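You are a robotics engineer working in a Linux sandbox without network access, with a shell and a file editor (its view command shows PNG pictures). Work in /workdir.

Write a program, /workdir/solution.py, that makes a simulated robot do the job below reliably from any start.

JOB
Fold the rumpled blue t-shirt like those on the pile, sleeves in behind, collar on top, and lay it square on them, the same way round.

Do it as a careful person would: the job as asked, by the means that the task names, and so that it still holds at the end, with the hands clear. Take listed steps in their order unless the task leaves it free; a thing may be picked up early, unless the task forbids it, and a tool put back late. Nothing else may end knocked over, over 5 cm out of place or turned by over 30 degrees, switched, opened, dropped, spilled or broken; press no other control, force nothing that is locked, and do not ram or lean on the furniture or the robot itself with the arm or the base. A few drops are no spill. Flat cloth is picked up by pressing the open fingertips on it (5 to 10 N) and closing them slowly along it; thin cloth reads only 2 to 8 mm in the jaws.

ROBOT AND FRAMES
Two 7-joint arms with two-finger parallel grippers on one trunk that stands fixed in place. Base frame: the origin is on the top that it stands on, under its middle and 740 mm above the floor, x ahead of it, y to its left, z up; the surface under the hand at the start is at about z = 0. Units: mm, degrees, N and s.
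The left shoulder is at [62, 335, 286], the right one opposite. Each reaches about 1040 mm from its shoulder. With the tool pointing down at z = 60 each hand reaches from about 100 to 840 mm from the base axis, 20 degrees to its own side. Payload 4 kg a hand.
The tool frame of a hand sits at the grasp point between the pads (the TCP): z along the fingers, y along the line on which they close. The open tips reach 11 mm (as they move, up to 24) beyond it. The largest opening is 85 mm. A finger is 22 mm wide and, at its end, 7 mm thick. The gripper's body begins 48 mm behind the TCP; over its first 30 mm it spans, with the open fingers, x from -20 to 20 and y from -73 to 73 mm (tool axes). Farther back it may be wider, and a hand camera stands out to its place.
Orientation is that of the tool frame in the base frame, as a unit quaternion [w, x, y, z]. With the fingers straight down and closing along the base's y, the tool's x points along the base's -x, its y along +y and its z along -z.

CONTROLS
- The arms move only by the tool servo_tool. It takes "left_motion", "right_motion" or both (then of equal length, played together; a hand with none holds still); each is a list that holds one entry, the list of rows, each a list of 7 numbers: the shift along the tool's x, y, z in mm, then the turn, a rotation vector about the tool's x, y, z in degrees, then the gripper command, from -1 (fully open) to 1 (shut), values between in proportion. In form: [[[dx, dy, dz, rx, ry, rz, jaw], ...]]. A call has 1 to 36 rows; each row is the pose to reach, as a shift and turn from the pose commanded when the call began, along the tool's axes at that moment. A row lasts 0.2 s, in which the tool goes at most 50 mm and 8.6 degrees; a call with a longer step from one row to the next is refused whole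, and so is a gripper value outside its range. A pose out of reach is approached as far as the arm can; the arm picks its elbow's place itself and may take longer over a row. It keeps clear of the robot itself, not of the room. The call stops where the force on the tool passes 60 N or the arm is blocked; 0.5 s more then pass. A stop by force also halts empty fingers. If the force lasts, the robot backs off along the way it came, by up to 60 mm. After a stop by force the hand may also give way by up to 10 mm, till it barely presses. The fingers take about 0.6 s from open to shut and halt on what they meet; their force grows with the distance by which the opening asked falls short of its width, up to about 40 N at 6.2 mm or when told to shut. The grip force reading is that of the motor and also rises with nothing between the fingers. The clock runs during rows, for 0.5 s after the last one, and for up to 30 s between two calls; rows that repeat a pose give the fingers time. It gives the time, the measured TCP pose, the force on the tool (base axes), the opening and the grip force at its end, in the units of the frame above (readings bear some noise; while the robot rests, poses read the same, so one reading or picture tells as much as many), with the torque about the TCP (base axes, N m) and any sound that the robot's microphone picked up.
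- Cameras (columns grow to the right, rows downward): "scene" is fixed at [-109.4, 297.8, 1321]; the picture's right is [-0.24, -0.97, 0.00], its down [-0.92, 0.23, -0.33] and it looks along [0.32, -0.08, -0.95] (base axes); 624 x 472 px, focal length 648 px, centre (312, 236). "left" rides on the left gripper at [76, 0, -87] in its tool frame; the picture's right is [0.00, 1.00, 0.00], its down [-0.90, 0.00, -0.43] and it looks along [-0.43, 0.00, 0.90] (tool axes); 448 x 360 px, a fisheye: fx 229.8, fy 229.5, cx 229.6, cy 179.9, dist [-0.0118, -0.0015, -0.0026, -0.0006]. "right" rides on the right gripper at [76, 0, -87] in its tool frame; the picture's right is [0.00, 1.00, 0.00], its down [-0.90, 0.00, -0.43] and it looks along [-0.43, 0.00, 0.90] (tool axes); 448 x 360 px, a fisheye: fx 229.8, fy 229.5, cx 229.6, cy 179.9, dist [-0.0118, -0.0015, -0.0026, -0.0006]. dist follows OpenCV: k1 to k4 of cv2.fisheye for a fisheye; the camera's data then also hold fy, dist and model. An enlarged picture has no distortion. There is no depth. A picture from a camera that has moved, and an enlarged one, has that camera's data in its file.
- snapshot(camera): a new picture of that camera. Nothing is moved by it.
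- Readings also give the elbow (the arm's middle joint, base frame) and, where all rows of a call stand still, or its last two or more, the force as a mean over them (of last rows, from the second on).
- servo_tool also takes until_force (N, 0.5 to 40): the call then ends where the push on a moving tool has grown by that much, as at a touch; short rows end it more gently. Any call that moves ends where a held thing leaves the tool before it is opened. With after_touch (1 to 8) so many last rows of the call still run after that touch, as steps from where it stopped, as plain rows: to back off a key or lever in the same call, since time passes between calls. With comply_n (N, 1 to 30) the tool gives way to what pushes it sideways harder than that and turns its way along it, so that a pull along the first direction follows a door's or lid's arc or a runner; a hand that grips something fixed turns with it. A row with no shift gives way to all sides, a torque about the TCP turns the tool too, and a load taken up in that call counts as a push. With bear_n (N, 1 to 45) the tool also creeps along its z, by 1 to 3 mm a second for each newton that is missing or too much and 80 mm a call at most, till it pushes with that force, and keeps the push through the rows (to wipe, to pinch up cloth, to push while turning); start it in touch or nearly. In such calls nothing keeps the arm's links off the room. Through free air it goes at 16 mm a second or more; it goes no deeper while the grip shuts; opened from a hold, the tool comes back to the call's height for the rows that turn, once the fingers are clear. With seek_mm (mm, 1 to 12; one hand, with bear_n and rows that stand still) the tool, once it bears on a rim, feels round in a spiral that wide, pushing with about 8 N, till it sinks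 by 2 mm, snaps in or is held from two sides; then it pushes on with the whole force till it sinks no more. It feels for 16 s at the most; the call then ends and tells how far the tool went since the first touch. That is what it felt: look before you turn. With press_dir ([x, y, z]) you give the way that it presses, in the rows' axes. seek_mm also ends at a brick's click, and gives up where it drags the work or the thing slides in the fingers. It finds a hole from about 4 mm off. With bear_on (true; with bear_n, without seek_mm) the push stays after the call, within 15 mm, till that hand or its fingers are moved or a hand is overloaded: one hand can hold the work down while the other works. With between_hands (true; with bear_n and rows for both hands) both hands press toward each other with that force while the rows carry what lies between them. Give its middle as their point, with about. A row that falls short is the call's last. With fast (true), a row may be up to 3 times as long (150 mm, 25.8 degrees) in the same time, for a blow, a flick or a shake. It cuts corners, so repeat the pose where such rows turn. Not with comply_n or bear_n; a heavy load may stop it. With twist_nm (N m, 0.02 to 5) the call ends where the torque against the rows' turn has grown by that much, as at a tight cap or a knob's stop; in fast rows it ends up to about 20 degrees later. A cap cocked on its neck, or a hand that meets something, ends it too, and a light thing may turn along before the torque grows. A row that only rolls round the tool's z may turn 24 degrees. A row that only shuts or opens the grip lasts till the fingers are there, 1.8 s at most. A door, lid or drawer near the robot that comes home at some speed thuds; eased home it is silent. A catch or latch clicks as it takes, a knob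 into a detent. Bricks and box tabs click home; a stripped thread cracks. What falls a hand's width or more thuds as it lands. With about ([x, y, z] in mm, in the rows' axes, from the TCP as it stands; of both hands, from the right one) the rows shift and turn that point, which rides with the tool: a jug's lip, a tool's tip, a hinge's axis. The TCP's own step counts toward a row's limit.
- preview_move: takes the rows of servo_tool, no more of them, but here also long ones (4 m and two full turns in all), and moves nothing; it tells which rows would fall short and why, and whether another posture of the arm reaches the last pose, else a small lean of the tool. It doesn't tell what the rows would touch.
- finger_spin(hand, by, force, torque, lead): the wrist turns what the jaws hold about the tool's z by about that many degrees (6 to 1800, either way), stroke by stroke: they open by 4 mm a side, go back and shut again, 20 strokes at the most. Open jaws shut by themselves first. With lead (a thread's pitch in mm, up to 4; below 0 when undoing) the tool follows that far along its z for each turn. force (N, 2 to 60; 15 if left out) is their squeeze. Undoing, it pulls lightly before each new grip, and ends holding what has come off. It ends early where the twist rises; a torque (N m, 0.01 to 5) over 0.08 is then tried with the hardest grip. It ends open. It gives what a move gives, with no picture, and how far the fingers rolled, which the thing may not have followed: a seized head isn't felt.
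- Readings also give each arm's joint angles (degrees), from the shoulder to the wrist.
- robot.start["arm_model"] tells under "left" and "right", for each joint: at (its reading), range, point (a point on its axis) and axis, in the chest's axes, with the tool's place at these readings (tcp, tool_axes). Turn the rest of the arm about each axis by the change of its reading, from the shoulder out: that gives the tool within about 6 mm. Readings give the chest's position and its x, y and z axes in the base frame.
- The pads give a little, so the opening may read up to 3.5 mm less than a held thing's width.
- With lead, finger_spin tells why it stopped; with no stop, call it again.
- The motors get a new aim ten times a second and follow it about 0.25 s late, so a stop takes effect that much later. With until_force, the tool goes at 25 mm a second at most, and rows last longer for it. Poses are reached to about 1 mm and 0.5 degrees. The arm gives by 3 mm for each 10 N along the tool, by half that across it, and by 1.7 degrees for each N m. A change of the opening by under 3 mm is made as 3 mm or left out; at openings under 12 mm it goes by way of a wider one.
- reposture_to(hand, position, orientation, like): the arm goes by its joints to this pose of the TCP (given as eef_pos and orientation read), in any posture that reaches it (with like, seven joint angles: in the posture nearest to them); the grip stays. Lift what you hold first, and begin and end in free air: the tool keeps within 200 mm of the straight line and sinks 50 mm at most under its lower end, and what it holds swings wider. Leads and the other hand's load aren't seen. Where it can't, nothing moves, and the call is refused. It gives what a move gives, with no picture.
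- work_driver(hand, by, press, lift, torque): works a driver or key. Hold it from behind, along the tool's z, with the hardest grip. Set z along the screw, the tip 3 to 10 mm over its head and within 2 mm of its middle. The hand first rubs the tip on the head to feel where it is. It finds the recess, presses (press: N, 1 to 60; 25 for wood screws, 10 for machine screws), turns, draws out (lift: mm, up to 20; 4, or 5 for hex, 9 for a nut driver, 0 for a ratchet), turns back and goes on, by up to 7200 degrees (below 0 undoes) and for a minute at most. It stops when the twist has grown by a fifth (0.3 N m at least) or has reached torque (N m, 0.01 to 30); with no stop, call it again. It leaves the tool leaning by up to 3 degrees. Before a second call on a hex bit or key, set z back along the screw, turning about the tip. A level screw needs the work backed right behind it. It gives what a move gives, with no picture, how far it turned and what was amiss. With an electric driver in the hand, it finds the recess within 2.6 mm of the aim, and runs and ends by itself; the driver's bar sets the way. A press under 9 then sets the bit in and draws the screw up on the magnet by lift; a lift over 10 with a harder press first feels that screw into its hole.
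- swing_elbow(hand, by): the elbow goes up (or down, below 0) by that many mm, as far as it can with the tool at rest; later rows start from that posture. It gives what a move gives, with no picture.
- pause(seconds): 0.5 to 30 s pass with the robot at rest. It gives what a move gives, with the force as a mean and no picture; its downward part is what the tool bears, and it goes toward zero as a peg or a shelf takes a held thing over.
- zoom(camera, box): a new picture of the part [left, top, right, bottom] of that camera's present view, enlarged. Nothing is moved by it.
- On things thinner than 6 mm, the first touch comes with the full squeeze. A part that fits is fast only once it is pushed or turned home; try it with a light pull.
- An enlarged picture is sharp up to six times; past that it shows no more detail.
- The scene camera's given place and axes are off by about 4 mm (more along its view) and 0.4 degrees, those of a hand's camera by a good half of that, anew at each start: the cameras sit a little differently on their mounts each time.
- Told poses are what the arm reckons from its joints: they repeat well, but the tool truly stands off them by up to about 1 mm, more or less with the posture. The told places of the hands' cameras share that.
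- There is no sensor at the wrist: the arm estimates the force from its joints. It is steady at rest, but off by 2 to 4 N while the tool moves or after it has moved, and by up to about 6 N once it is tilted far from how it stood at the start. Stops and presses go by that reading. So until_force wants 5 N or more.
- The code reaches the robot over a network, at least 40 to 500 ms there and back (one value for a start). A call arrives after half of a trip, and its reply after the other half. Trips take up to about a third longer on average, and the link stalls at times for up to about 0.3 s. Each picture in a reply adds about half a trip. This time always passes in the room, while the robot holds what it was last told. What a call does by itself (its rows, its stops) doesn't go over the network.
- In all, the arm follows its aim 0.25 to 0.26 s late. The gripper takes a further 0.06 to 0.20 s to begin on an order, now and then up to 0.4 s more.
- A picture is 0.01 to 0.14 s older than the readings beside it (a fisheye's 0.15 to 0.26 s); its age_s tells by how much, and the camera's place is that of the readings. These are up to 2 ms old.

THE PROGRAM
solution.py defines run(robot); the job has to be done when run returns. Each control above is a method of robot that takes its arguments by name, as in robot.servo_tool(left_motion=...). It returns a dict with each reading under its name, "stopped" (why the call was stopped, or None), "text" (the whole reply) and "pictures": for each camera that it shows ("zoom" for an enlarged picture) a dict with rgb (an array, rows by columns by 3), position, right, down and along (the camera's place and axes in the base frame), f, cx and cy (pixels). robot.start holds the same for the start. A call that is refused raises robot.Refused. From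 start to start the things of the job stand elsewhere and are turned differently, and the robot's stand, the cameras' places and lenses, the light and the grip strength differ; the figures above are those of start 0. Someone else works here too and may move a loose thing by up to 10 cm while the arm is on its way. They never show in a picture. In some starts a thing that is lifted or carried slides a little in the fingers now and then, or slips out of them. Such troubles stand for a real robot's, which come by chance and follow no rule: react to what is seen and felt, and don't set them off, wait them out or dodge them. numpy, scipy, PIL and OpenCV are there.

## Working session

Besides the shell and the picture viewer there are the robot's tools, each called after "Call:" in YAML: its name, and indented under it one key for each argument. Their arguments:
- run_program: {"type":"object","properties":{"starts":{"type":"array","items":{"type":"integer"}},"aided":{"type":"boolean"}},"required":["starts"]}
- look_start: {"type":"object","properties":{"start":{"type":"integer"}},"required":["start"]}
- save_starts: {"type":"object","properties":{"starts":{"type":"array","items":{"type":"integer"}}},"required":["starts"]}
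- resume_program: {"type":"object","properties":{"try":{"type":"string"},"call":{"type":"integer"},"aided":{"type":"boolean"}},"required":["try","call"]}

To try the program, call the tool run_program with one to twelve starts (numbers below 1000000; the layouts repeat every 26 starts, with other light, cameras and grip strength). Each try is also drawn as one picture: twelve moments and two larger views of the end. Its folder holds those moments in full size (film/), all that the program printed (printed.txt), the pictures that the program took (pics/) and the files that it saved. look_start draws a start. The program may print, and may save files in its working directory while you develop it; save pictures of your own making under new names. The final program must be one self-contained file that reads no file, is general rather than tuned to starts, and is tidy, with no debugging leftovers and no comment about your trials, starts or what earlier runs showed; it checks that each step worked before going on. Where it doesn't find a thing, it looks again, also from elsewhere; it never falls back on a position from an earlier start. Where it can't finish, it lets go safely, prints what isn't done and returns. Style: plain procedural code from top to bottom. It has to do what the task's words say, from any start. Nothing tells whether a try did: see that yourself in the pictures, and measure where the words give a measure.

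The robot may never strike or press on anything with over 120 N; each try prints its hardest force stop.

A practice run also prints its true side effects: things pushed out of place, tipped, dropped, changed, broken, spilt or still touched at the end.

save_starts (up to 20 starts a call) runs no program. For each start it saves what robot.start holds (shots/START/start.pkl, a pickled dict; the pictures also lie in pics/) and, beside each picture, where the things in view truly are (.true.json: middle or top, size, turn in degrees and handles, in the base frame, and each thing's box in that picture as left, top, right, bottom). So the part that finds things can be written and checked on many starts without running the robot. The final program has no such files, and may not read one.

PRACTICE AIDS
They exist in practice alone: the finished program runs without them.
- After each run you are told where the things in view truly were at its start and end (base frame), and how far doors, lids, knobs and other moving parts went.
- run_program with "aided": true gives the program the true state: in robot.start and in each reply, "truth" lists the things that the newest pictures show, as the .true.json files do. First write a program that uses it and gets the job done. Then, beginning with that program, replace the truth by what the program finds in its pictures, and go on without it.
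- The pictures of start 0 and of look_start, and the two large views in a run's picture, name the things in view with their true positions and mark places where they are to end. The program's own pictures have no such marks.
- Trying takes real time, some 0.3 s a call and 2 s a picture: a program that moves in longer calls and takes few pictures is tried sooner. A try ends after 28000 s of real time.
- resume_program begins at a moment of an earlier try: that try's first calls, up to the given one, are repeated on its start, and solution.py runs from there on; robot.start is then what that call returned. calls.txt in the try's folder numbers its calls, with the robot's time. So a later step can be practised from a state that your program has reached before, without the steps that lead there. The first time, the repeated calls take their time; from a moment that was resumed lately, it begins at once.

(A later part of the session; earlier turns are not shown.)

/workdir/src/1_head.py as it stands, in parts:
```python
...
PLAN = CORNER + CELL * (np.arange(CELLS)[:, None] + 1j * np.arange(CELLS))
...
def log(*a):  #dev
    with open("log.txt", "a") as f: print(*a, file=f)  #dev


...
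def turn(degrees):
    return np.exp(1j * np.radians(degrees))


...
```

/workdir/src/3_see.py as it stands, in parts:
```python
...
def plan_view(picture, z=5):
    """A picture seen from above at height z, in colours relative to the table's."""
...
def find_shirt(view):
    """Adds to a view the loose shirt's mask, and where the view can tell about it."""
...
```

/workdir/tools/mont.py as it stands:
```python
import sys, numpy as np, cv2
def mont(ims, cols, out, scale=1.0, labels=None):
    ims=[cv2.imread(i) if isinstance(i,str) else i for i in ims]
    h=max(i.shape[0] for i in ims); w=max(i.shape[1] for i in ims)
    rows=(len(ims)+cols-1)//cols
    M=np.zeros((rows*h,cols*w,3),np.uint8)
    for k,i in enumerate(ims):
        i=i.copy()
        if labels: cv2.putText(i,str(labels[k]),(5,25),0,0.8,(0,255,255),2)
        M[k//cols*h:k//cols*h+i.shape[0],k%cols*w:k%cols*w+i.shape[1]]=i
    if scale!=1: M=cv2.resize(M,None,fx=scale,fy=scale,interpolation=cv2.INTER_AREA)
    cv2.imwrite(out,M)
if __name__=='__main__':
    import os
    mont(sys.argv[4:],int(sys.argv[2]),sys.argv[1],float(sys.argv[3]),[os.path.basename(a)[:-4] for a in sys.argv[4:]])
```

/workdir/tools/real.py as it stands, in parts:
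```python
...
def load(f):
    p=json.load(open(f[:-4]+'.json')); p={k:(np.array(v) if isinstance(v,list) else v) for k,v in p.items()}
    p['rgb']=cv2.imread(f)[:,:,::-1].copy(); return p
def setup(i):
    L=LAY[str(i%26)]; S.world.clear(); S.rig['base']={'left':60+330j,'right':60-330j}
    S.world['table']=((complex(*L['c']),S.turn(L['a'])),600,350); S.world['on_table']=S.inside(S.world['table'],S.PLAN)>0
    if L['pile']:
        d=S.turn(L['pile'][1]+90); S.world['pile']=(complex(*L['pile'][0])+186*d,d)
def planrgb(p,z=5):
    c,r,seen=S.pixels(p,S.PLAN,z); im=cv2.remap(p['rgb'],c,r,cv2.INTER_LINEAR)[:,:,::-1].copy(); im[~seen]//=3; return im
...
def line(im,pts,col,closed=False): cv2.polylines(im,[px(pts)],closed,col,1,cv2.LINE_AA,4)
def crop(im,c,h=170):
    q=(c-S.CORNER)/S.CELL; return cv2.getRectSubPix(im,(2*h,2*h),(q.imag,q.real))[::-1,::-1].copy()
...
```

Call:
run_program:
  starts: [1,7,8,11,12,13,22,25,2,4,10,17]
  aided: false

```text
start 1: the program ran to its end; ended at 117 s after 48 calls; force stops 0; side effects: none; picture: runs/008_start1/film.png
truly, at the start (base frame, mm): blue t-shirt middle [164.0, -104.0, 45.0], its own corners (two of the hem, then the upper outer ends) [[157.0, -114.0, 55.0], [246.0, -130.0, 1.0], [178.0, -126.0, 1.0], [216.0, 11.0, 1.0]], the middle of its top edge [184.0, -71.0, 4.0], 13% lying open; folded blue t-shirt middle [498.0, -450.0, 29.0], turned -28.0 degrees; folded blue t-shirt middle [500.0, -436.0, 9.0], turned -30.0 degrees
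truly, at the end (base frame, mm): blue t-shirt middle [435.0, -281.0, 33.0], its own corners (two of the hem, then the upper outer ends) [[405.0, 27.0, 2.0], [136.0, -66.0, 2.0], [363.0, -293.0, 1.0], [668.0, -326.0, 28.0]], the middle of its top edge [584.0, -488.0, 64.0], 40% lying open; blank steel bracket middle [516.0, 587.0, 168.0], turned 147.0 degrees; sanding stone middle [622.0, 438.0, 177.0], turned 140.0 degrees; folded blue t-shirt middle [498.0, -450.0, 29.0], turned -28.0 degrees; cardboard sheet middle [624.0, 680.0, 162.0], turned 135.0 degrees; folded blue t-shirt middle [500.0, -436.0, 9.0], turned -30.0 degrees; felt dauber middle [693.0, 608.0, 201.0], turned 135.0 degrees

start 7: the program ran to its end; ended at 109 s after 48 calls; force stops 0; side effects: none; picture: runs/008_start7/film.png
truly, at the start (base frame, mm): blue t-shirt middle [191.0, -79.0, 45.0], its own corners (two of the hem, then the upper outer ends) [[182.0, -86.0, 55.0], [261.0, -130.0, 2.0], [197.0, -105.0, 1.0], [277.0, 13.0, 1.0]], the middle of its top edge [221.0, -54.0, 4.0], 13% lying open; folded blue t-shirt middle [493.0, -412.0, 29.0], turned -56.0 degrees; folded blue t-shirt middle [503.0, -399.0, 9.0], turned -58.0 degrees
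truly, at the end (base frame, mm): blue t-shirt middle [519.0, -449.0, 39.0], its own corners (two of the hem, then the upper outer ends) [[757.0, -165.0, 2.0], [532.0, -199.0, 3.0], [495.0, -581.0, 81.0], [308.0, -336.0, 13.0]], the middle of its top edge [410.0, -676.0, 25.0], 44% lying open; blank steel bracket middle [516.0, 587.0, 168.0], turned 147.0 degrees; sanding stone middle [622.0, 438.0, 177.0], turned 140.0 degrees; folded blue t-shirt middle [493.0, -412.0, 29.0], turned -56.0 degrees; cardboard sheet middle [624.0, 680.0, 162.0], turned 135.0 degrees; felt dauber middle [693.0, 608.0, 201.0], turned 135.0 degrees; folded blue t-shirt middle [503.0, -399.0, 9.0], turned -58.0 degrees

start 8: the program ran to its end; ended at 126 s after 48 calls; force stops 0; side effects: none; picture: runs/008_start8/film.png
truly, at the start (base frame, mm): blue t-shirt middle [213.0, -97.0, 45.0], its own corners (two of the hem, then the upper outer ends) [[205.0, -105.0, 55.0], [289.0, -138.0, 1.0], [223.0, -122.0, 1.0], [286.0, 6.0, 1.0]], the middle of its top edge [239.0, -68.0, 4.0], 13% lying open; folded blue t-shirt middle [462.0, -513.0, 29.0], turned -43.0 degrees; folded blue t-shirt middle [470.0, -497.0, 9.0], turned -46.0 degrees
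truly, at the end (base frame, mm): blue t-shirt middle [419.0, -260.0, 21.0], its own corners (two of the hem, then the upper outer ends) [[407.0, -151.0, 3.0], [185.0, -59.0, 6.0], [542.0, 50.0, 1.0], [535.0, -596.0, 66.0]], the middle of its top edge [646.0, -317.0, 2.0], 55% lying open; blank steel bracket middle [516.0, 587.0, 168.0], turned 147.0 degrees; sanding stone middle [622.0, 438.0, 177.0], turned 140.0 degrees; cardboard sheet middle [624.0, 680.0, 162.0], turned 135.0 degrees; folded blue t-shirt middle [462.0, -513.0, 29.0], turned -43.0 degrees; felt dauber middle [693.0, 608.0, 201.0], turned 135.0 degrees; folded blue t-shirt middle [470.0, -497.0, 9.0], turned -46.0 degrees

start 11: the program ran to its end; ended at 126 s after 48 calls; force stops 0; side effects: none; picture: runs/008_start11/film.png
truly, at the start (base frame, mm): blue t-shirt middle [146.0, -102.0, 45.0], its own corners (two of the hem, then the upper outer ends) [[141.0, -113.0, 55.0], [231.0, -116.0, 2.0], [163.0, -123.0, 1.0], [180.0, 19.0, 1.0]], the middle of its top edge [161.0, -67.0, 4.0], 13% lying open; folded blue t-shirt middle [471.0, -412.0, 29.0], turned -55.0 degrees; folded blue t-shirt middle [481.0, -400.0, 9.0], turned -58.0 degrees
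truly, at the end (base frame, mm): blue t-shirt middle [391.0, -254.0, 25.0], its own corners (two of the hem, then the upper outer ends) [[73.0, -7.0, 8.0], [331.0, -39.0, 15.0], [605.0, -483.0, 53.0], [585.0, -40.0, 5.0]], the middle of its top edge [617.0, -398.0, 41.0], 49% lying open; blank steel bracket middle [481.0, 622.0, 168.0], turned 147.0 degrees; sanding stone middle [587.0, 474.0, 177.0], turned 140.0 degrees; felt dauber middle [658.0, 643.0, 201.0], turned 135.0 degrees; cardboard sheet middle [588.0, 716.0, 162.0], turned 135.0 degrees; folded blue t-shirt middle [471.0, -412.0, 29.0], turned -55.0 degrees; folded blue t-shirt middle [481.0, -400.0, 9.0], turned -58.0 degrees

start 12: the program ran to its end; ended at 112 s after 48 calls; force stops 0; side effects: none; picture: runs/008_start12/film.png
truly, at the start (base frame, mm): blue t-shirt middle [211.0, -77.0, 45.0], its own corners (two of the hem, then the upper outer ends) [[208.0, -89.0, 55.0], [298.0, -81.0, 2.0], [231.0, -96.0, 1.0], [232.0, 47.0, 1.0]], the middle of its top edge [222.0, -40.0, 4.0], 13% lying open; folded blue t-shirt middle [506.0, -375.0, 29.0], turned -50.0 degrees; folded blue t-shirt middle [520.0, -366.0, 9.0], turned -53.0 degrees
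truly, at the end (base frame, mm): blue t-shirt middle [487.0, -313.0, 25.0], its own corners (two of the hem, then the upper outer ends) [[383.0, 24.0, 2.0], [162.0, -387.0, 9.0], [438.0, -690.0, 1.0], [742.0, -93.0, 0.0]], the middle of its top edge [532.0, -355.0, 41.0], 67% lying open; blank steel bracket middle [516.0, 587.0, 168.0], turned 147.0 degrees; sanding stone middle [622.0, 438.0, 177.0], turned 140.0 degrees; folded blue t-shirt middle [506.0, -375.0, 29.0], turned -50.0 degrees; folded blue t-shirt middle [520.0, -366.0, 9.0], turned -53.0 degrees; cardboard sheet middle [624.0, 680.0, 162.0], turned 135.0 degrees; felt dauber middle [693.0, 608.0, 201.0], turned 135.0 degrees

start 13: the program ran to its end; ended at 133 s after 48 calls; force stops 0; side effects: none; picture: runs/008_start13/film.png
truly, at the start (base frame, mm): blue t-shirt middle [140.0, -100.0, 45.0], its own corners (two of the hem, then the upper outer ends) [[130.0, -107.0, 55.0], [208.0, -153.0, 1.0], [145.0, -126.0, 1.0], [228.0, -11.0, 1.0]], the middle of its top edge [170.0, -76.0, 4.0], 13% lying open; folded blue t-shirt middle [506.0, -367.0, 29.0], turned -51.0 degrees; folded blue t-shirt middle [519.0, -357.0, 9.0], turned -53.0 degrees
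truly, at the end (base frame, mm): blue t-shirt middle [515.0, -381.0, 35.0], its own corners (two of the hem, then the upper outer ends) [[766.0, -76.0, -68.0], [450.0, -211.0, 2.0], [384.0, -691.0, 19.0], [376.0, -239.0, 1.0]], the middle of its top edge [364.0, -567.0, 2.0], 42% lying open; blank steel bracket middle [481.0, 622.0, 168.0], turned 147.0 degrees; sanding stone middle [587.0, 474.0, 177.0], turned 140.0 degrees; felt dauber middle [658.0, 643.0, 201.0], turned 135.0 degrees; cardboard sheet middle [588.0, 716.0, 162.0], turned 135.0 degrees; folded blue t-shirt middle [506.0, -367.0, 29.0], turned -51.0 degrees

start 22: the program ran to its end; ended at 128 s after 56 calls; force stops 0; side effects: none; picture: runs/008_start22/film.png
truly, at the start (base frame, mm): blue t-shirt middle [157.0, -18.0, 45.0], its own corners (two of the hem, then the upper outer ends) [[148.0, -26.0, 55.0], [230.0, -65.0, 2.0], [165.0, -44.0, 1.0], [238.0, 79.0, 1.0]], the middle of its top edge [186.0, 8.0, 4.0], 13% lying open; folded blue t-shirt middle [467.0, -388.0, 29.0], turned -23.0 degrees; folded blue t-shirt middle [471.0, -378.0, 9.0], turned -26.0 degrees
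truly, at the end (base frame, mm): blue t-shirt middle [528.0, -367.0, 31.0], its own corners (two of the hem, then the upper outer ends) [[732.0, -43.0, -62.0], [476.0, -234.0, 41.0], [431.0, -633.0, 23.0], [333.0, -179.0, 1.0]], the middle of its top edge [315.0, -528.0, 28.0], 50% lying open; blank steel bracket middle [516.0, 587.0, 168.0], turned 147.0 degrees; sanding stone middle [622.0, 438.0, 177.0], turned 140.0 degrees; cardboard sheet middle [624.0, 680.0, 162.0], turned 135.0 degrees; folded blue t-shirt middle [467.0, -388.0, 29.0], turned -23.0 degrees; felt dauber middle [693.0, 608.0, 201.0], turned 135.0 degrees; folded blue t-shirt middle [471.0, -378.0, 9.0], turned -26.0 degrees

start 25: the program ran to its end; ended at 123 s after 48 calls; force stops 0; side effects: none; picture: runs/008_start25/film.png
truly, at the start (base frame, mm): blue t-shirt middle [170.0, -145.0, 45.0], its own corners (two of the hem, then the upper outer ends) [[159.0, -150.0, 55.0], [225.0, -211.0, 1.0], [169.0, -172.0, 1.0], [275.0, -76.0, 1.0]], the middle of its top edge [204.0, -128.0, 4.0], 13% lying open; folded blue t-shirt middle [476.0, -463.0, 29.0], turned -36.0 degrees; folded blue t-shirt middle [475.0, -442.0, 9.0], turned -39.0 degrees
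truly, at the end (base frame, mm): blue t-shirt middle [500.0, -359.0, 27.0], its own corners (two of the hem, then the upper outer ends) [[770.0, -88.0, -65.0], [456.0, -235.0, 1.0], [410.0, -706.0, 9.0], [319.0, -136.0, 6.0]], the middle of its top edge [288.0, -488.0, 48.0], 53% lying open; blank steel bracket middle [516.0, 587.0, 168.0], turned 147.0 degrees; sanding stone middle [622.0, 438.0, 177.0], turned 140.0 degrees; folded blue t-shirt middle [476.0, -463.0, 29.0], turned -36.0 degrees; cardboard sheet middle [624.0, 680.0, 162.0], turned 135.0 degrees; felt dauber middle [693.0, 608.0, 201.0], turned 135.0 degrees; folded blue t-shirt middle [475.0, -442.0, 9.0], turned -39.0 degrees

start 2: the program ran to its end; ended at 124 s after 48 calls; force stops 0; side effects: none; picture: runs/008_start2/film.png
truly, at the start (base frame, mm): blue t-shirt middle [332.0, -387.0, 45.0], its own corners (two of the hem, then the upper outer ends) [[344.0, -389.0, 55.0], [320.0, -302.0, 2.0], [347.0, -365.0, 1.0], [207.0, -390.0, 1.0]], the middle of its top edge [294.0, -384.0, 4.0], 13% lying open; folded blue t-shirt middle [383.0, 169.0, 29.0], turned 104.0 degrees; folded blue t-shirt middle [371.0, 158.0, 9.0], turned 101.0 degrees
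truly, at the end (base frame, mm): blue t-shirt middle [317.0, -459.0, 12.0], its own corners (two of the hem, then the upper outer ends) [[411.0, -803.0, -79.0], [405.0, -520.0, 2.0], [218.0, -264.0, 7.0], [591.0, -438.0, 1.0]], the middle of its top edge [316.0, -194.0, 2.0], 45% lying open

start 4: the program ran to its end; ended at 129 s after 48 calls; force stops 0; side effects: none; picture: runs/008_start4/film.png
truly, at the start (base frame, mm): blue t-shirt middle [402.0, -306.0, 45.0], its own corners (two of the hem, then the upper outer ends) [[414.0, -306.0, 55.0], [384.0, -221.0, 2.0], [415.0, -282.0, 1.0], [277.0, -317.0, 1.0]], the middle of its top edge [364.0, -304.0, 4.0], 13% lying open; folded blue t-shirt middle [377.0, 154.0, 29.0], turned 95.0 degrees; folded blue t-shirt middle [362.0, 145.0, 9.0], turned 92.0 degrees
truly, at the end (base frame, mm): blue t-shirt middle [234.0, -455.0, 14.0], its own corners (two of the hem, then the upper outer ends) [[309.0, -801.0, -51.0], [423.0, -464.0, 2.0], [163.0, -101.0, 3.0], [237.0, -683.0, 11.0]], the middle of its top edge [278.0, -362.0, 6.0], 31% lying open

start 10: the program ran to its end; ended at 85 s after 37 calls; force stops 0; side effects: crew shirt on the floor; picture: runs/008_start10/film.png
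truly, at the start (base frame, mm): blue t-shirt middle [349.0, -368.0, 45.0], its own corners (two of the hem, then the upper outer ends) [[361.0, -369.0, 55.0], [334.0, -283.0, 2.0], [362.0, -345.0, 1.0], [223.0, -375.0, 1.0]], the middle of its top edge [310.0, -365.0, 4.0], 13% lying open; folded blue t-shirt middle [379.0, 175.0, 29.0], turned 98.0 degrees; folded blue t-shirt middle [365.0, 160.0, 9.0], turned 95.0 degrees
truly, at the end (base frame, mm): blue t-shirt middle [803.0, -406.0, -723.0], its own corners (two of the hem, then the upper outer ends) [[1041.0, -167.0, -738.0], [730.0, -248.0, -738.0], [650.0, -518.0, -738.0], [1021.0, -268.0, -730.0]], the middle of its top edge [696.0, -381.0, -712.0], 31% lying open
solution.py:632: RuntimeWarning: Mean of empty slice.
  centre = points.mean()
  ret = ret.dtype.type(ret / rcount)
EXC ^^
    return umr_maximum(a, axis, None, out, keepdims, initial, where)
ValueError: zero-size array to reduction operation maximum which has no identity

start 17: the program ran to its end; ended at 133 s after 47 calls; force stops 0; side effects: none; picture: runs/008_start17/film.png
truly, at the start (base frame, mm): blue t-shirt middle [392.0, -363.0, 45.0], its own corners (two of the hem, then the upper outer ends) [[404.0, -360.0, 55.0], [346.0, -291.0, 1.0], [396.0, -337.0, 1.0], [279.0, -418.0, 1.0]], the middle of its top edge [356.0, -376.0, 4.0], 13% lying open; folded blue t-shirt middle [370.0, 181.0, 29.0], turned 101.0 degrees; folded blue t-shirt middle [357.0, 167.0, 9.0], turned 99.0 degrees
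truly, at the end (base frame, mm): blue t-shirt middle [393.0, 178.0, 55.0], its own corners (two of the hem, then the upper outer ends) [[182.0, 141.0, 37.0], [183.0, 209.0, 41.0], [459.0, 171.0, 40.0], [469.0, 141.0, 58.0]], the middle of its top edge [260.0, 199.0, 52.0], 27% lying open; folded blue t-shirt middle [366.0, 191.0, 29.0], turned 101.0 degrees; folded blue t-shirt middle [353.0, 176.0, 9.0], turned 98.0 degrees
```

```bash
cd /workdir; for i in 1 7 8 11 12 13 22 25 2 4 10 17; do echo "== $i $(grep real runs/008_start$i/log.txt | tail -1 | cut -d' ' -f3-7)"; grep -v '^  [0-9]' runs/008_start$i/log.txt | cut -c1-130 | tail -n +2 | grep -v 'OFF.*\[\]$' | tr '\n' '|' | sed 's/next [0-9.]* //g; s/\[\[[-0-9,]*\],\[[-0-9,]*\]\] //g'; echo; done
```

```text
== 1 46 t 116.6 real 2172
table [304,-156]@45.0 (np.float64(350.0), np.float64(600.0))|pile [502,-448]@61.4 miss 4.4 0.28|yoke [244,-17]@47.7 miss 13.2 filled 0.78 dip 9 chord 143 0|heap right [173,-102]|trail right [214,72]@-72.0 cost 76|tail top 430 tail 315|tip [152,18] hang 415|trail left [214,-72]@72.0 cost 74|tail top 780 tail 322|tip [203,-43] hang 772|spread [652,-438]@-27.0 1 cost 94|   OFF left [-23,-48,0] 2.2 ["stopped in row 6 (right hand): the force on the tool changed by as much as was asked; the commanded |   OFF right [26,45,0] 2.3 ["stopped in row 6 (right hand): the force on the tool changed by as much as was asked; the commanded p|taut 688|yoke [580,-105]@115.8 miss 8.5 filled 0.88 dip 5 chord 133 0|corner right [530,-140]|trail right [300,150]@-92.5 cost 82|tail top 780 tail 270|tip [343,73] hang 720|spread [294,-340]@-134.0 -1 cost 120|   OFF left [18,-21,-3] 0.7 ["stopped in row 12 (right hand): the force on the tool changed by as much as was asked; the commanded|   OFF right [-20,21,1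] 2.4 ["stopped in row 12 (right hand): the force on the tool changed by as much as was asked; the commanded|taut 684|yoke [264,-235]@-132.9 miss 8.7 filled 0.96 dip 3 chord 144 0|CAP|
== 7 46 t 108.2 real 2236
table [304,-148]@45.0 (np.float64(345.0), np.float64(605.0))|pile [498,-408]@34.0 miss 4.3 0.27|yoke [300,-24]@27.3 miss 13.7 filled 0.79 dip 9 chord 146 0|heap right [203,-75]|trail right [214,72]@-72.0 cost 75|tail top 430 tail 329|tip [130,29] hang 429|trail left [214,-72]@72.0 cost 74|tail top 780 tail 299|tip [279,-44] hang 749|spread [666,-430]@-26.0 1 cost 89|   OFF left [-21,-43,-1] 2.0 ["stopped in row 7 (right hand): the force on the tool changed by as much as was asked; the commanded|   OFF right [23,45,-1] 1.9 ["stopped in row 7 (right hand): the force on the tool changed by as much as was asked; the commanded |taut 671|yoke [694,-101]@84.4 miss 12.6 filled 0.79 dip -8 chord 126 0|corner right [575,-130]|trail right [292,134]@-89.5 cost 83|tail top 780 tail 298|tip [312,86] hang 748|spread [666,-428]@-26.0 1 cost 146|   OFF left [-18,-38,0] 2.0 ["stopped in row 9 (left hand): the force on the tool changed by as much as was asked; the commanded p|   OFF right [17,35,0] 2.3 ["stopped in row 9 (left hand): the force on the tool changed by as much as was asked; the commanded po|taut 688|yoke [385,-682]@-153.8 miss 11.8 filled 0.66 dip 19 chord 125 0|CAP|
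== 8 46 t 125.6 real 2372
table [301,-162]@46.5 (np.float64(345.0), np.float64(595.0))|pile [471,-512]@46.1 miss 4.5 0.28|yoke [312,-29]@35.7 miss 13.0 filled 0.79 dip 10 chord 145 0|heap right [224,-96]|trail right [214,72]@-72.0 cost 76|tail top 430 tail 338|tip [181,53] hang 438|trail left [240,-90]@77.5 cost 76|tail top 780 tail 270|tip [228,-9] hang 720|spread [228,-280]@-146.5 -1 cost 92|   OFF left [0,-2,-3] 0.3 ["stopped in row 15 (right hand): the force on the tool changed by as much as was asked; the commanded p|   OFF right [0,5,-1] 0.6 ["stopped in row 15 (right hand): the force on the tool changed by as much as was asked; the commanded p|taut 736|yoke [296,73]@78.3 miss 6.6 filled 0.93 dip 12 chord 126 0|corner right [595,-165]|trail right [236,86]@-76.5 cost 84|tail top 780 tail 383|tip [270,130] hang 833|spread [256,-300]@-144.5 -1 cost 219|   OFF left [2,-5,-3] 0.3 ["stopped in row 15 (left hand): the force on the tool changed by as much as was asked; the commanded po|   OFF right [-2,10,3] 0.7 ["stopped in row 15 (left hand): the force on the tool changed by as much as was asked; the commanded p|taut 840|yoke [647,-177]@16.6 miss 8.3 filled 1.00 dip 3 chord 137 0|CAP|
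== 11 46 t 125.0 real 2248
table [272,-131]@45.0 (np.float64(345.0), np.float64(580.0))|pile [470,-410]@33.9 miss 4.7 0.26|yoke [210,-5]@55.7 miss 12.9 filled 0.78 dip 11 chord 132 0|heap right [152,-100]|trail right [214,72]@-72.0 cost 76|tail top 430 tail 299|tip [178,10] hang 399|trail left [214,-72]@72.0 cost 73|tail top 780 tail 320|tip [187,-35] hang 770|spread [232,-280]@-146.0 -1 cost 95|   OFF left [17,-27,0] 1.8 ["stopped in row 11 (right hand): the force on the tool changed by as much as was asked; the commanded |   OFF right [-15,26,1] 2.7 ["stopped in row 11 (right hand): the force on the tool changed by as much as was asked; the commanded|taut 730|yoke [460,-40]@57.3 miss 8.9 filled 1.00 dip 0 chord 147 0|corner right [100,58]|trail right [214,72]@-72.0 cost 74|tail top 780 tail 277|tip [142,-23] hang 727|spread [286,-350]@-136.0 -1 cost 136|taut 749|yoke [213,-224]@-130.5 miss 10.4 filled 0.66 dip -1 chord 130 0|CAP|
== 12 46 t 112.1 real 2127
table [343,-194]@48.0 (np.float64(360.0), np.float64(680.0))|pile [508,-369]@39.9 miss 3.5 0.29|yoke [279,-152]@-55.8 miss 12.6 filled 0.74 dip -2 chord 129 [-71,123]|heap right [213,-72]|trail right [214,72]@-72.0 cost 75|tail top 430 tail 295|tip [130,-9] hang 395|trail left [214,-72]@72.0 cost 74|tail top 780 tail 346|tip [166,-57] hang 796|spread [666,-434]@-26.0 1 cost 65|   OFF left [-15,-30,1] 1.9 ["stopped in row 12 (left hand): the force on the tool changed by as much as was asked; the commanded |   OFF right [15,28,0] 1.0 ["stopped in row 12 (left hand): the force on the tool changed by as much as was asked; the commanded p|taut 752|yoke [776,-235]@-47.5 miss 18.6 filled 0.64 dip 11 chord 146 [-63,-72]|corner right [712,-108]|trail right [300,150]@-92.5 cost 85|tail top 780 tail 295|tip [362,98] hang 745|spread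 [678,-402]@-23.5 1 cost 96|   OFF left [-10,-21,1] 1.0 ["stopped in row 13 (left hand): the force on the tool changed by as much as was asked; the commanded |   OFF right [11,19,-1] 0.3 ["stopped in row 13 (left hand): the force on the tool changed by as much as was asked; the commanded |taut 722|yoke [219,-179]@154.3 miss 7.6 filled 1.00 dip -1 chord 145 0|CAP|
== 13 46 t 131.9 real 2264
table [265,-120]@46.5 (np.float64(350.0), np.float64(600.0))|pile [505,-364]@39.0 miss 3.7 0.30|yoke [249,-50]@25.5 miss 13.4 filled 0.79 dip 10 chord 132 0|heap right [151,-103]|trail right [214,72]@-72.0 cost 76|tail top 430 tail 331|tip [210,56] hang 431|trail left [214,-72]@72.0 cost 75|tail top 780 tail 366|tip [232,-96] hang 816|spread [260,-296]@-144.0 -1 cost 108|   OFF left [25,-36,-1] 2.5 ["stopped in row 8 (right hand): the force on the tool changed by as much as was asked; the commanded |   OFF right [-26,36,2] 4.0 ["stopped in row 8 (right hand): the force on the tool changed by as much as was asked; the commanded |taut 749|yoke [466,-38]@61.2 miss 8.1 filled 1.00 dip -0 chord 145 0|corner right [120,50]|trail right [214,72]@-72.0 cost 73|tail top 780 tail 358|tip [126,55] hang 808|spread [656,-420]@-27.5 1 cost 168|   OFF left [-10,-21,0] 0.9 ["stopped in row 13 (left hand): the force on the tool changed by as much as was asked; the commanded |   OFF right [11,20,1] 1.0 ["stopped in row 13 (left hand): the force on the tool changed by as much as was asked; the commanded p|taut 783|yoke [348,-576]@-157.3 miss 7.6 filled 0.82 dip 21 chord 137 0|CAP|
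== 22 54 t 127.7 real 2307
table [304,-156]@45.0 (np.float64(350.0), np.float64(600.0))|pile [469,-390]@66.3 miss 4.0 0.27|yoke [260,51]@33.0 miss 12.7 filled 0.77 dip 10 chord 144 [-16,10]|heap right [170,-15]|trail right [214,72]@-72.0 cost 74|tail top 430 tail 350|tip [161,61] hang 450|trail left [214,-72]@72.0 cost 75|tail top 780 tail 301|tip [189,-17] hang 751|spread [256,-292]@-144.0 -1 cost 72|   OFF left [23,-31,-2] 1.2 ["stopped in row 9 (right hand): the force on the tool changed by as much as was asked; the commanded |   OFF right [-19,34,2] 3.2 ["stopped in row 9 (right hand): the force on the tool changed by as much as was asked; the commanded |taut 695|yoke [360,13]@74.4 miss 7.9 filled 0.93 dip 9 chord 125 0|corner right [105,8]|TROUBLE the right hand has lost the shirt|yoke [357,15]@73.3 miss 6.6 filled 0.92 dip 10 chord 127 0|corner right [135,-18]|trail right [214,72]@-72.0 cost 74|tail top 780 tail 295|tip [177,8] hang 745|spread [666,-428]@-26.0 1 cost 121|   OFF left [-3,-6,-2] 0.8 ["stopped in row 15 (left hand): the force on the tool changed by as much as was asked; the commanded p|   OFF right [0,6,1] 0.3 ["stopped in row 15 (left hand): the force on the tool changed by as much as was asked; the commanded pos|taut 755|yoke [752,-198]@-18.9 miss 9.3 filled 0.58 dip 0 chord 147 [-143,-44]|CAP|
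== 25 46 t 122.2 real 2293
table [297,-148]@45.0 (np.float64(350.0), np.float64(600.0))|pile [477,-458]@52.7 miss 4.7 0.28|yoke [279,-106]@15.4 miss 13.8 filled 0.77 dip 14 chord 138 0|heap right [179,-147]|trail right [214,72]@-72.0 cost 77|tail top 430 tail 345|tip [154,51] hang 445|trail left [214,-72]@72.0 cost 75|tail top 780 tail 333|tip [217,-60] hang 783|spread [252,-284]@-144.0 -1 cost 88|   OFF left [24,-32,-3] 1.9 ["stopped in row 9 (left hand): the force on the tool changed by as much as was asked; the commanded p|   OFF right [-23,37,1] 3.4 ["stopped in row 9 (left hand): the force on the tool changed by as much as was asked; the commanded p|taut 721|yoke [503,-32]@55.9 miss 7.8 filled 1.00 dip 3 chord 146 0|corner right [120,42]|trail right [214,72]@-72.0 cost 74|tail top 780 tail 289|tip [269,31] hang 739|spread [670,-424]@-25.0 1 cost 145|taut 761|yoke [300,-277]@171.9 miss 8.5 filled 1.00 dip -2 chord 144 0|CAP|
== 2 46 t 123.0 real 2302
table [270,-175]@0.0 (np.float64(375.0), np.float64(600.0))|pile [385,171]@-165.4 miss 4.4 0.25|yoke [375,-295]@48.7 miss 13.9 filled 0.76 dip -2 chord 121 0|heap right [326,-381]|trail right [384,-114]@-103.0 cost 104|tail top 430 tail 388|tip [446,-86] hang 488|trail left [356,-282]@60.5 cost 121|tail top 780 tail 306|tip [402,-261] hang 756|spread [156,-456]@-160.0 -1 cost 120|   OFF left [13,-41,1] 1.0 ["stopped in row 8 (right hand): the force on the tool changed by as much as was asked; the commanded p|   OFF right [-13,43,2] 4.3 ["stopped in row 8 (right hand): the force on the tool changed by as much as was asked; the commanded |taut 689|yoke [262,-561]@-158.5 miss 8.1 filled 0.91 dip 3 chord 144 0|corner left [130,-152]|trail left [356,-282]@60.5 cost 122|tail top 780 tail 341|tip [393,-297] hang 791|spread [160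,-456]@-160.0 -1 cost 120|   OFF left [6,-15,-4] 1.0 ["stopped in row 14 (right hand): the force on the tool changed by as much as was asked; the commanded |   OFF right [-5,16,1] 1.0 ["stopped in row 14 (right hand): the force on the tool changed by as much as was asked; the commanded |taut 779|yoke [314,-189]@73.1 miss 4.9 filled 0.96 dip 15 chord 131 0|lengths [473 310 150] False|shoulders cost [83,75]|CAP|
== 4 46 t 128.2 real 2242
table [270,-175]@0.0 (np.float64(375.0), np.float64(600.0))|pile [375,159]@-175.3 miss 4.5 0.28|yoke [452,-205]@49.8 miss 13.7 filled 0.74 dip -3 chord 129 0|heap right [395,-298]|trail right [378,-114]@-102.0 cost 101|tail top 430 tail 371|tip [459,-106] hang 471|trail left [420,-236]@142.5 cost 101|tail top 780 tail 192|tip [280,-167] hang 642|spread [174,-436]@-154.0 -1 cost 116|   OFF left [22,-40,-5] 0.6 ["stopped in row 8 (left hand): the force on the tool changed by as much as was asked; the commanded p|   OFF right [-18,44,0] 4.1 ["stopped in row 8 (left hand): the force on the tool changed by as much as was asked; the commanded p|taut 569|yoke [219,-468]@-156.8 miss 7.5 filled 1.00 dip 1 chord 145 0|corner left [112,-155]|trail left [420,-236]@142.5 cost 107|tail top 780 tail 369|tip [417,-276] hang 819|spread [134,-418]@-167.0 -1 cost 120|taut 841|yoke [309,-329]@38.2 miss 7.7 filled 0.74 dip 19 chord 146 0|CAP|
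== 10 35 t 84.3 real 1871
== 17 45 t 132.5 real 2343
table [270,-185]@0.0 (np.float64(375.0), np.float64(600.0))|pile [367,180]@-168.9 miss 3.7 0.24|yoke [404,-258]@69.4 miss 13.0 filled 0.76 dip -2 chord 129 0|heap right [383,-361]|trail right [374,-100]@-100.5 cost 102|tail top 430 tail 389|tip [427,-66] hang 489|trail left [416,-248]@139.0 cost 99|tail top 780 tail 268|tip [289,-275] hang 718|spread [676,-350]@-16.0 1 cost 100|   OFF left [-4,-11,1] 0.2 ["stopped in row 15 (right hand): the force on the tool changed by as much as was asked; the commanded |   OFF right [5,10,-2] 0.8 ["stopped in row 15 (right hand): the force on the tool changed by as much as was asked; the commanded |taut 717|yoke [448,-22]@118.9 miss 1.5 filled 0.99 dip 17 chord 146 [-163,1]|lengths [183 402 501] True|shoulders cost [0,174]|side (1, 'left') cost 85|length fold [448,-22]@118.9 up to [282,0]@123.5 cost 232|yoke [425,-271]@-58.0 miss 8.2 filled 1.00 dip -1 chord 147 [-114,7]|expected [282,0]@123.5 got None [308 309 304]|BLIND|lengths [308 309 304] True|side (1, 'left') cost 85|side fold [282,0]@122.6 to [[226,8],[525,67]]|
```

View /workdir/runs/008_start17/film.png

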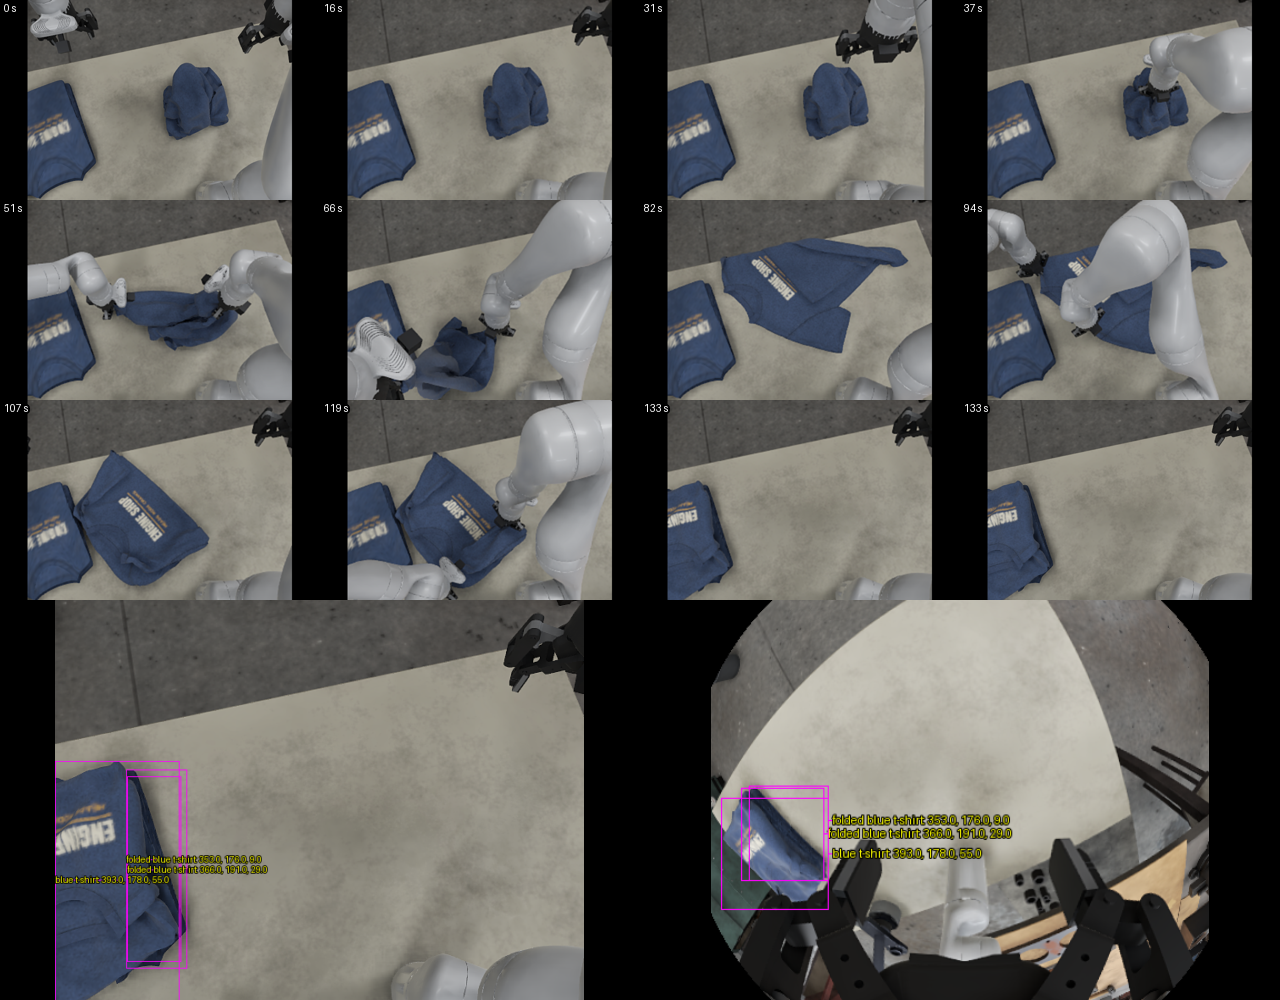

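```bash
cd /workdir; cat > tools/looks.py <<'E'
# plan views of the pictures on which a yoke search was made: looks.py RUN which starts...
import sys; sys.path[:0]=['/workdir/tools']
from real import *
import re
def snaps(d):
    # (file, following log lines) for each hand picture
    L=open(d+'/log.txt').read().split('\n'); fs={c:sorted(glob.glob(d+f'/pics/*_{c}.png'))[1:] for c in('left','right','scene')}; k={c:0 for c in fs}; out=[]
    for j,l in enumerate(L):
        m=re.match(r'\s+\d+ snap (\w+)',l)
        if m:
            c=m.group(1); nxt=[x for x in L[j+1:j+3] if not x.startswith(' ')]
            if k[c]<len(fs[c]): out.append((fs[c][k[c]],c,nxt[0] if nxt else ''))
            k[c]+=1
    return out
def draw(f,i,half=200,z=5,c=None):
    setup(i); p=load(f); v=S.find_shirt(S.plan_view(p)); im=planrgb(p,z)
    for b in (0,60+330j,60-330j): line(im,b+45*S.turn(np.arange(0,360,20)),(255,255,0),True)
    return crop(im,c if c is not None else S.PLAN[v['shirt']].mean() if v['shirt'].any() else 300-200j,half)
if __name__=='__main__':
    ims=[];lab=[]
    for i in sys.argv[3:]:
        ys=[s for s in snaps(f'/workdir/runs/{sys.argv[1]}_start{i}') if s[2].startswith('yoke') and s[1]!='scene']
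        for k in map(int,sys.argv[2].split(',')):
            if k<len(ys): ims.append(draw(ys[k][0],int(i))); lab.append(f'{i}.{k}')
    mont(ims,4 if len(ims)<=12 else 6,'/workdir/view/a.png',1.0 if len(ims)<=12 else 0.75,lab)
E
python3 tools/looks.py 008 1,2 1 7 8 11 12 13 22 25 2 4 10 17
```

```text
(no output)
```

View /workdir/view/a.png

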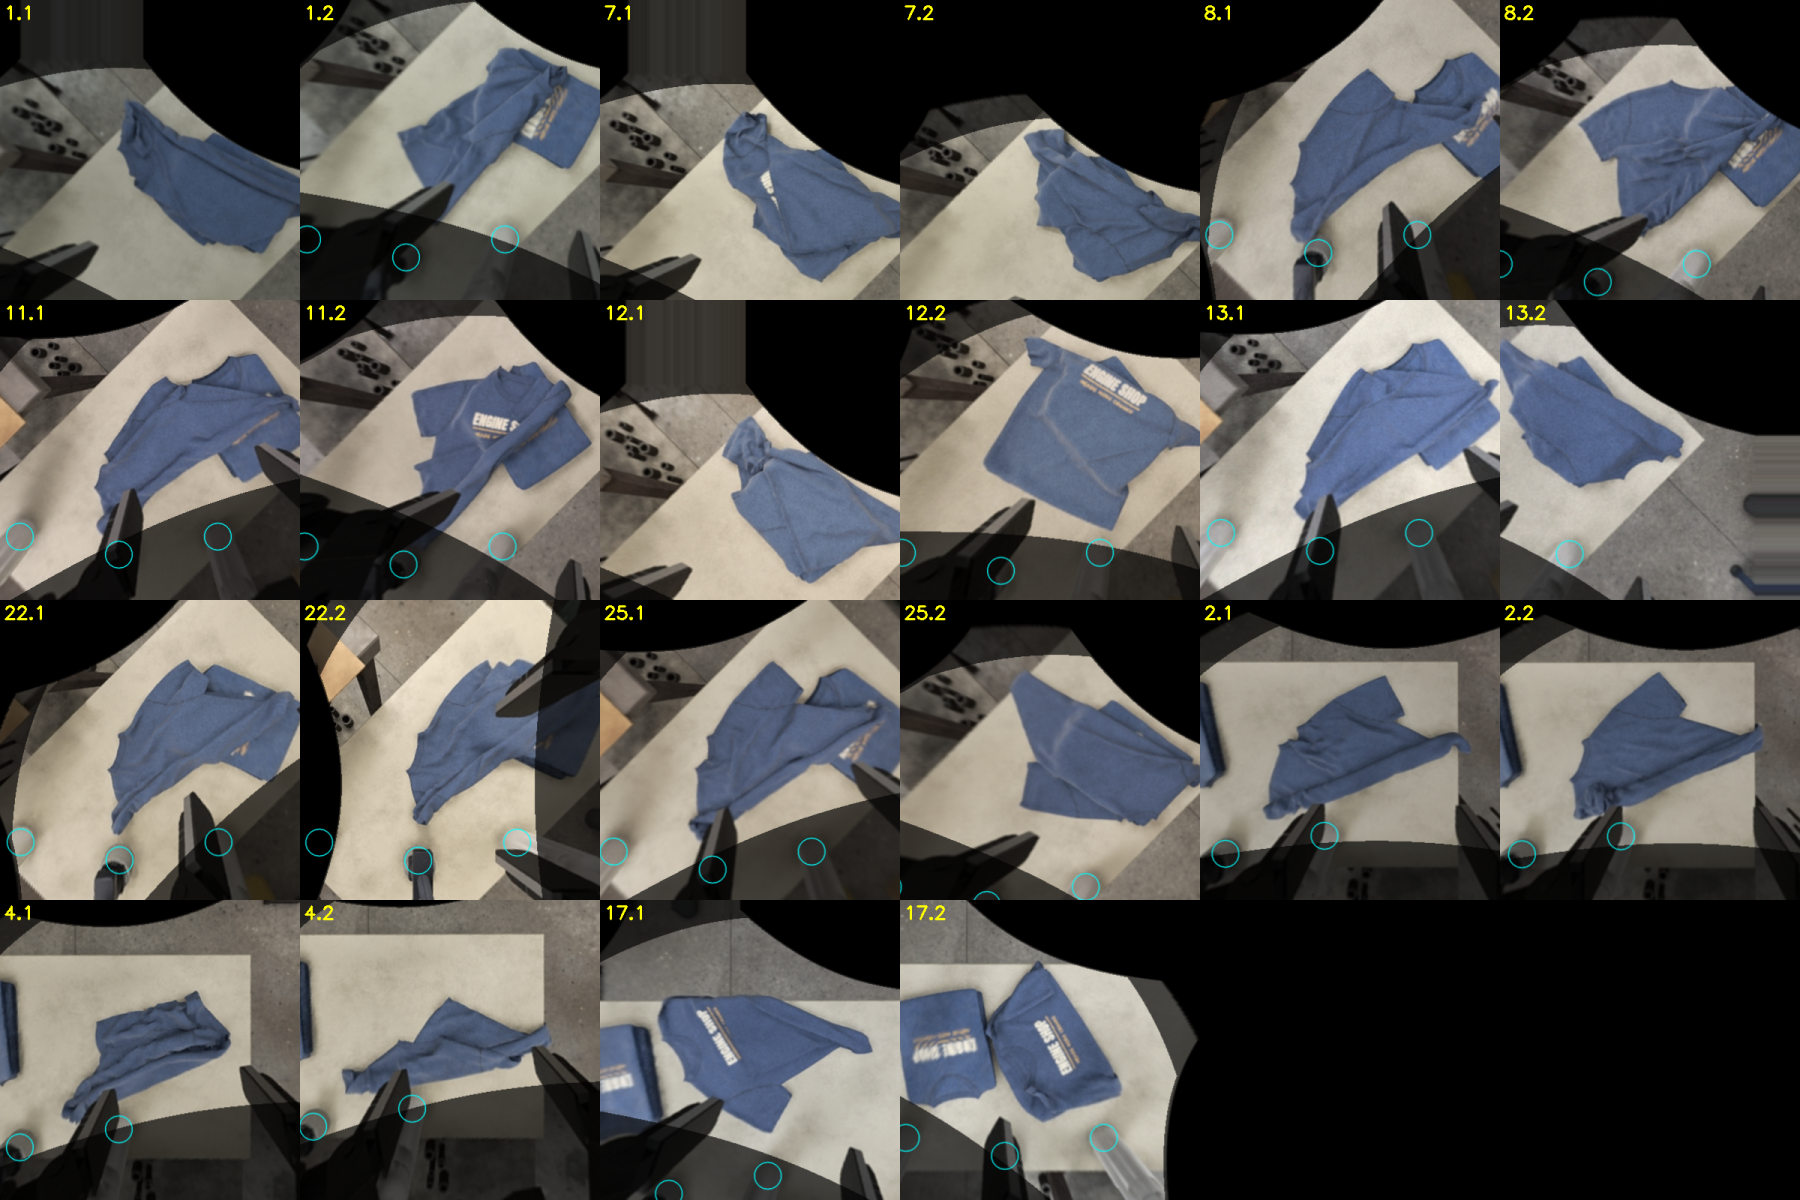

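```bash
cd /workdir; ls runs/008_start17/pics | grep png | tr '\n' ' '; python3 - <<'E'
import sys; sys.path[:0]=['/workdir/tools']
from looks import *
d='runs/008_start17'; sn=snaps(d)
sc=[s[0] for s in sn if s[1]=='scene']; hd=[s[0] for s in sn if s[1]!='scene']
ims=[cv2.resize(cv2.imread(f),(600,454)) for f in sc[-5:-1]]
ims+=[cv2.resize(draw(hd[-2],17,120),(454,454),interpolation=cv2.INTER_CUBIC),cv2.resize(draw(hd[-1],17,120,50,370+180j),(454,454),interpolation=cv2.INTER_CUBIC)]
mont(ims,3,'view/a.png')
E
cat runs/008_start17/log.txt | cut -c1-170 | tail -32
```

```text
000_left.png 000_right.png 000_scene.png 006_left.png 007_right.png 009_left.png 010_right.png 013_left.png 014_right.png 016_left.png 019_right.png 020_scene.png 025_left.png 031_right.png 038_left.png 039_right.png 040_scene.png 043_right.png 044_scene.png 049_scene.png 052_left.png 053_scene.png 058_scene.png 061_left.png 062_scene.png   31 t 82.2 real 1521  l[353,502,424] f[-2,-1,1] o85.1 J[-19,3,13,82,-1,95,1] r[491,-489,424] f[-1,0,2] o84.8 J[-36,23,-28,58,11,101,-8]
  32 snap right
  33 snap scene
yoke [448,-22]@118.9 miss 1.5 next 10.1 filled 0.99 dip 17 chord 146 [[-20,-144],[-28,141]] [-163,1]
lengths [183 402 501] True
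shoulders cost [0,174]
side (1, 'left') cost 85
length fold [448,-22]@118.9 up to [282,0]@123.5 cost 232
  34 t 86.7 real 1554  l[587,26,28] f[-1,-1,4] o50.7 J[31,56,1,69,-1,55,-58] r[341,-124,24] f[0,-1,2] o50.1 J[17,39,-27,124,40,26,-46]
   OFF right [-2,-4,-3] 0.5 []
  35 t 94.0 real 1799  l[588,25,27] f[0,-1,7] o3.6 J[30,56,1,69,-1,54,-58] r[343,-124,26] f[1,0,7] o3.6 J[17,38,-26,124,40,26,-47]
  36 t 98.2 real 1882  l[428,26,691] f[-2,-3,-1] o3.1 J[41,12,2,27,-1,104,-70] r[198,-146,692] f[1,-1,-2] o3.6 J[-18,-23,-6,58,-45,118,13]
   OFF left [3,-4,-4] 0.7 []
   OFF right [4,1,-1] 0.5 []
  37 snap scene
  38 t 107.0 real 2024  l[493,80,424] f[0,-1,0] o85.1 J[12,32,-42,48,22,106,-13] r[353,-500,423] f[1,0,1] o85.1 J[-8,3,25,82,-2,95,2]
  39 snap left
  40 snap scene
yoke [425,-271]@-58.0 miss 8.2 next 8.4 filled 1.00 dip -1 chord 147 [[0,-149],[-3,149]] [-114,7]
expected [282,0]@123.5 got None [308 309 304]
BLIND
lengths [308 309 304] True
side (1, 'left') cost 85
side fold [282,0]@122.6 [[153,-61],[317,-318]] to [[226,8],[525,67]]
  41 t 111.4 real 2043  l[154,-62,26] f[0,0,1] o50.1 J[53,44,-34,114,43,35,-59] r[317,-317,27] f[1,-1,4] o50.4 J[2,31,-1,140,3,10,-63]
  42 t 118.9 real 2195  l[155,-64,26] f[1,-1,7] o2.5 J[54,44,-34,114,43,35,-60] r[317,-317,29] f[-1,0,7] o6.7 J[2,30,-1,140,3,11,-62]
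  43 t 123.5 real 2271  l[212,91,580] f[0,-2,0] o2.5 J[-3,-15,-32,67,-18,107,-49] r[503,130,579] f[-1,-1,-2] o5.9 J[40,29,-18,28,12,88,-39]
   OFF left [5,0,-3] 0.7 []
  44 snap scene
  45 t 132.5 real 2343  l[354,160,424] f[-1,-1,1] o84.8 J[-18,46,-119,80,45,117,4] r[354,-501,422] f[1,-1,1] o85.1 J[-34,4,-4,81,0,95,0]
  46 snap left
  47 snap scene
```

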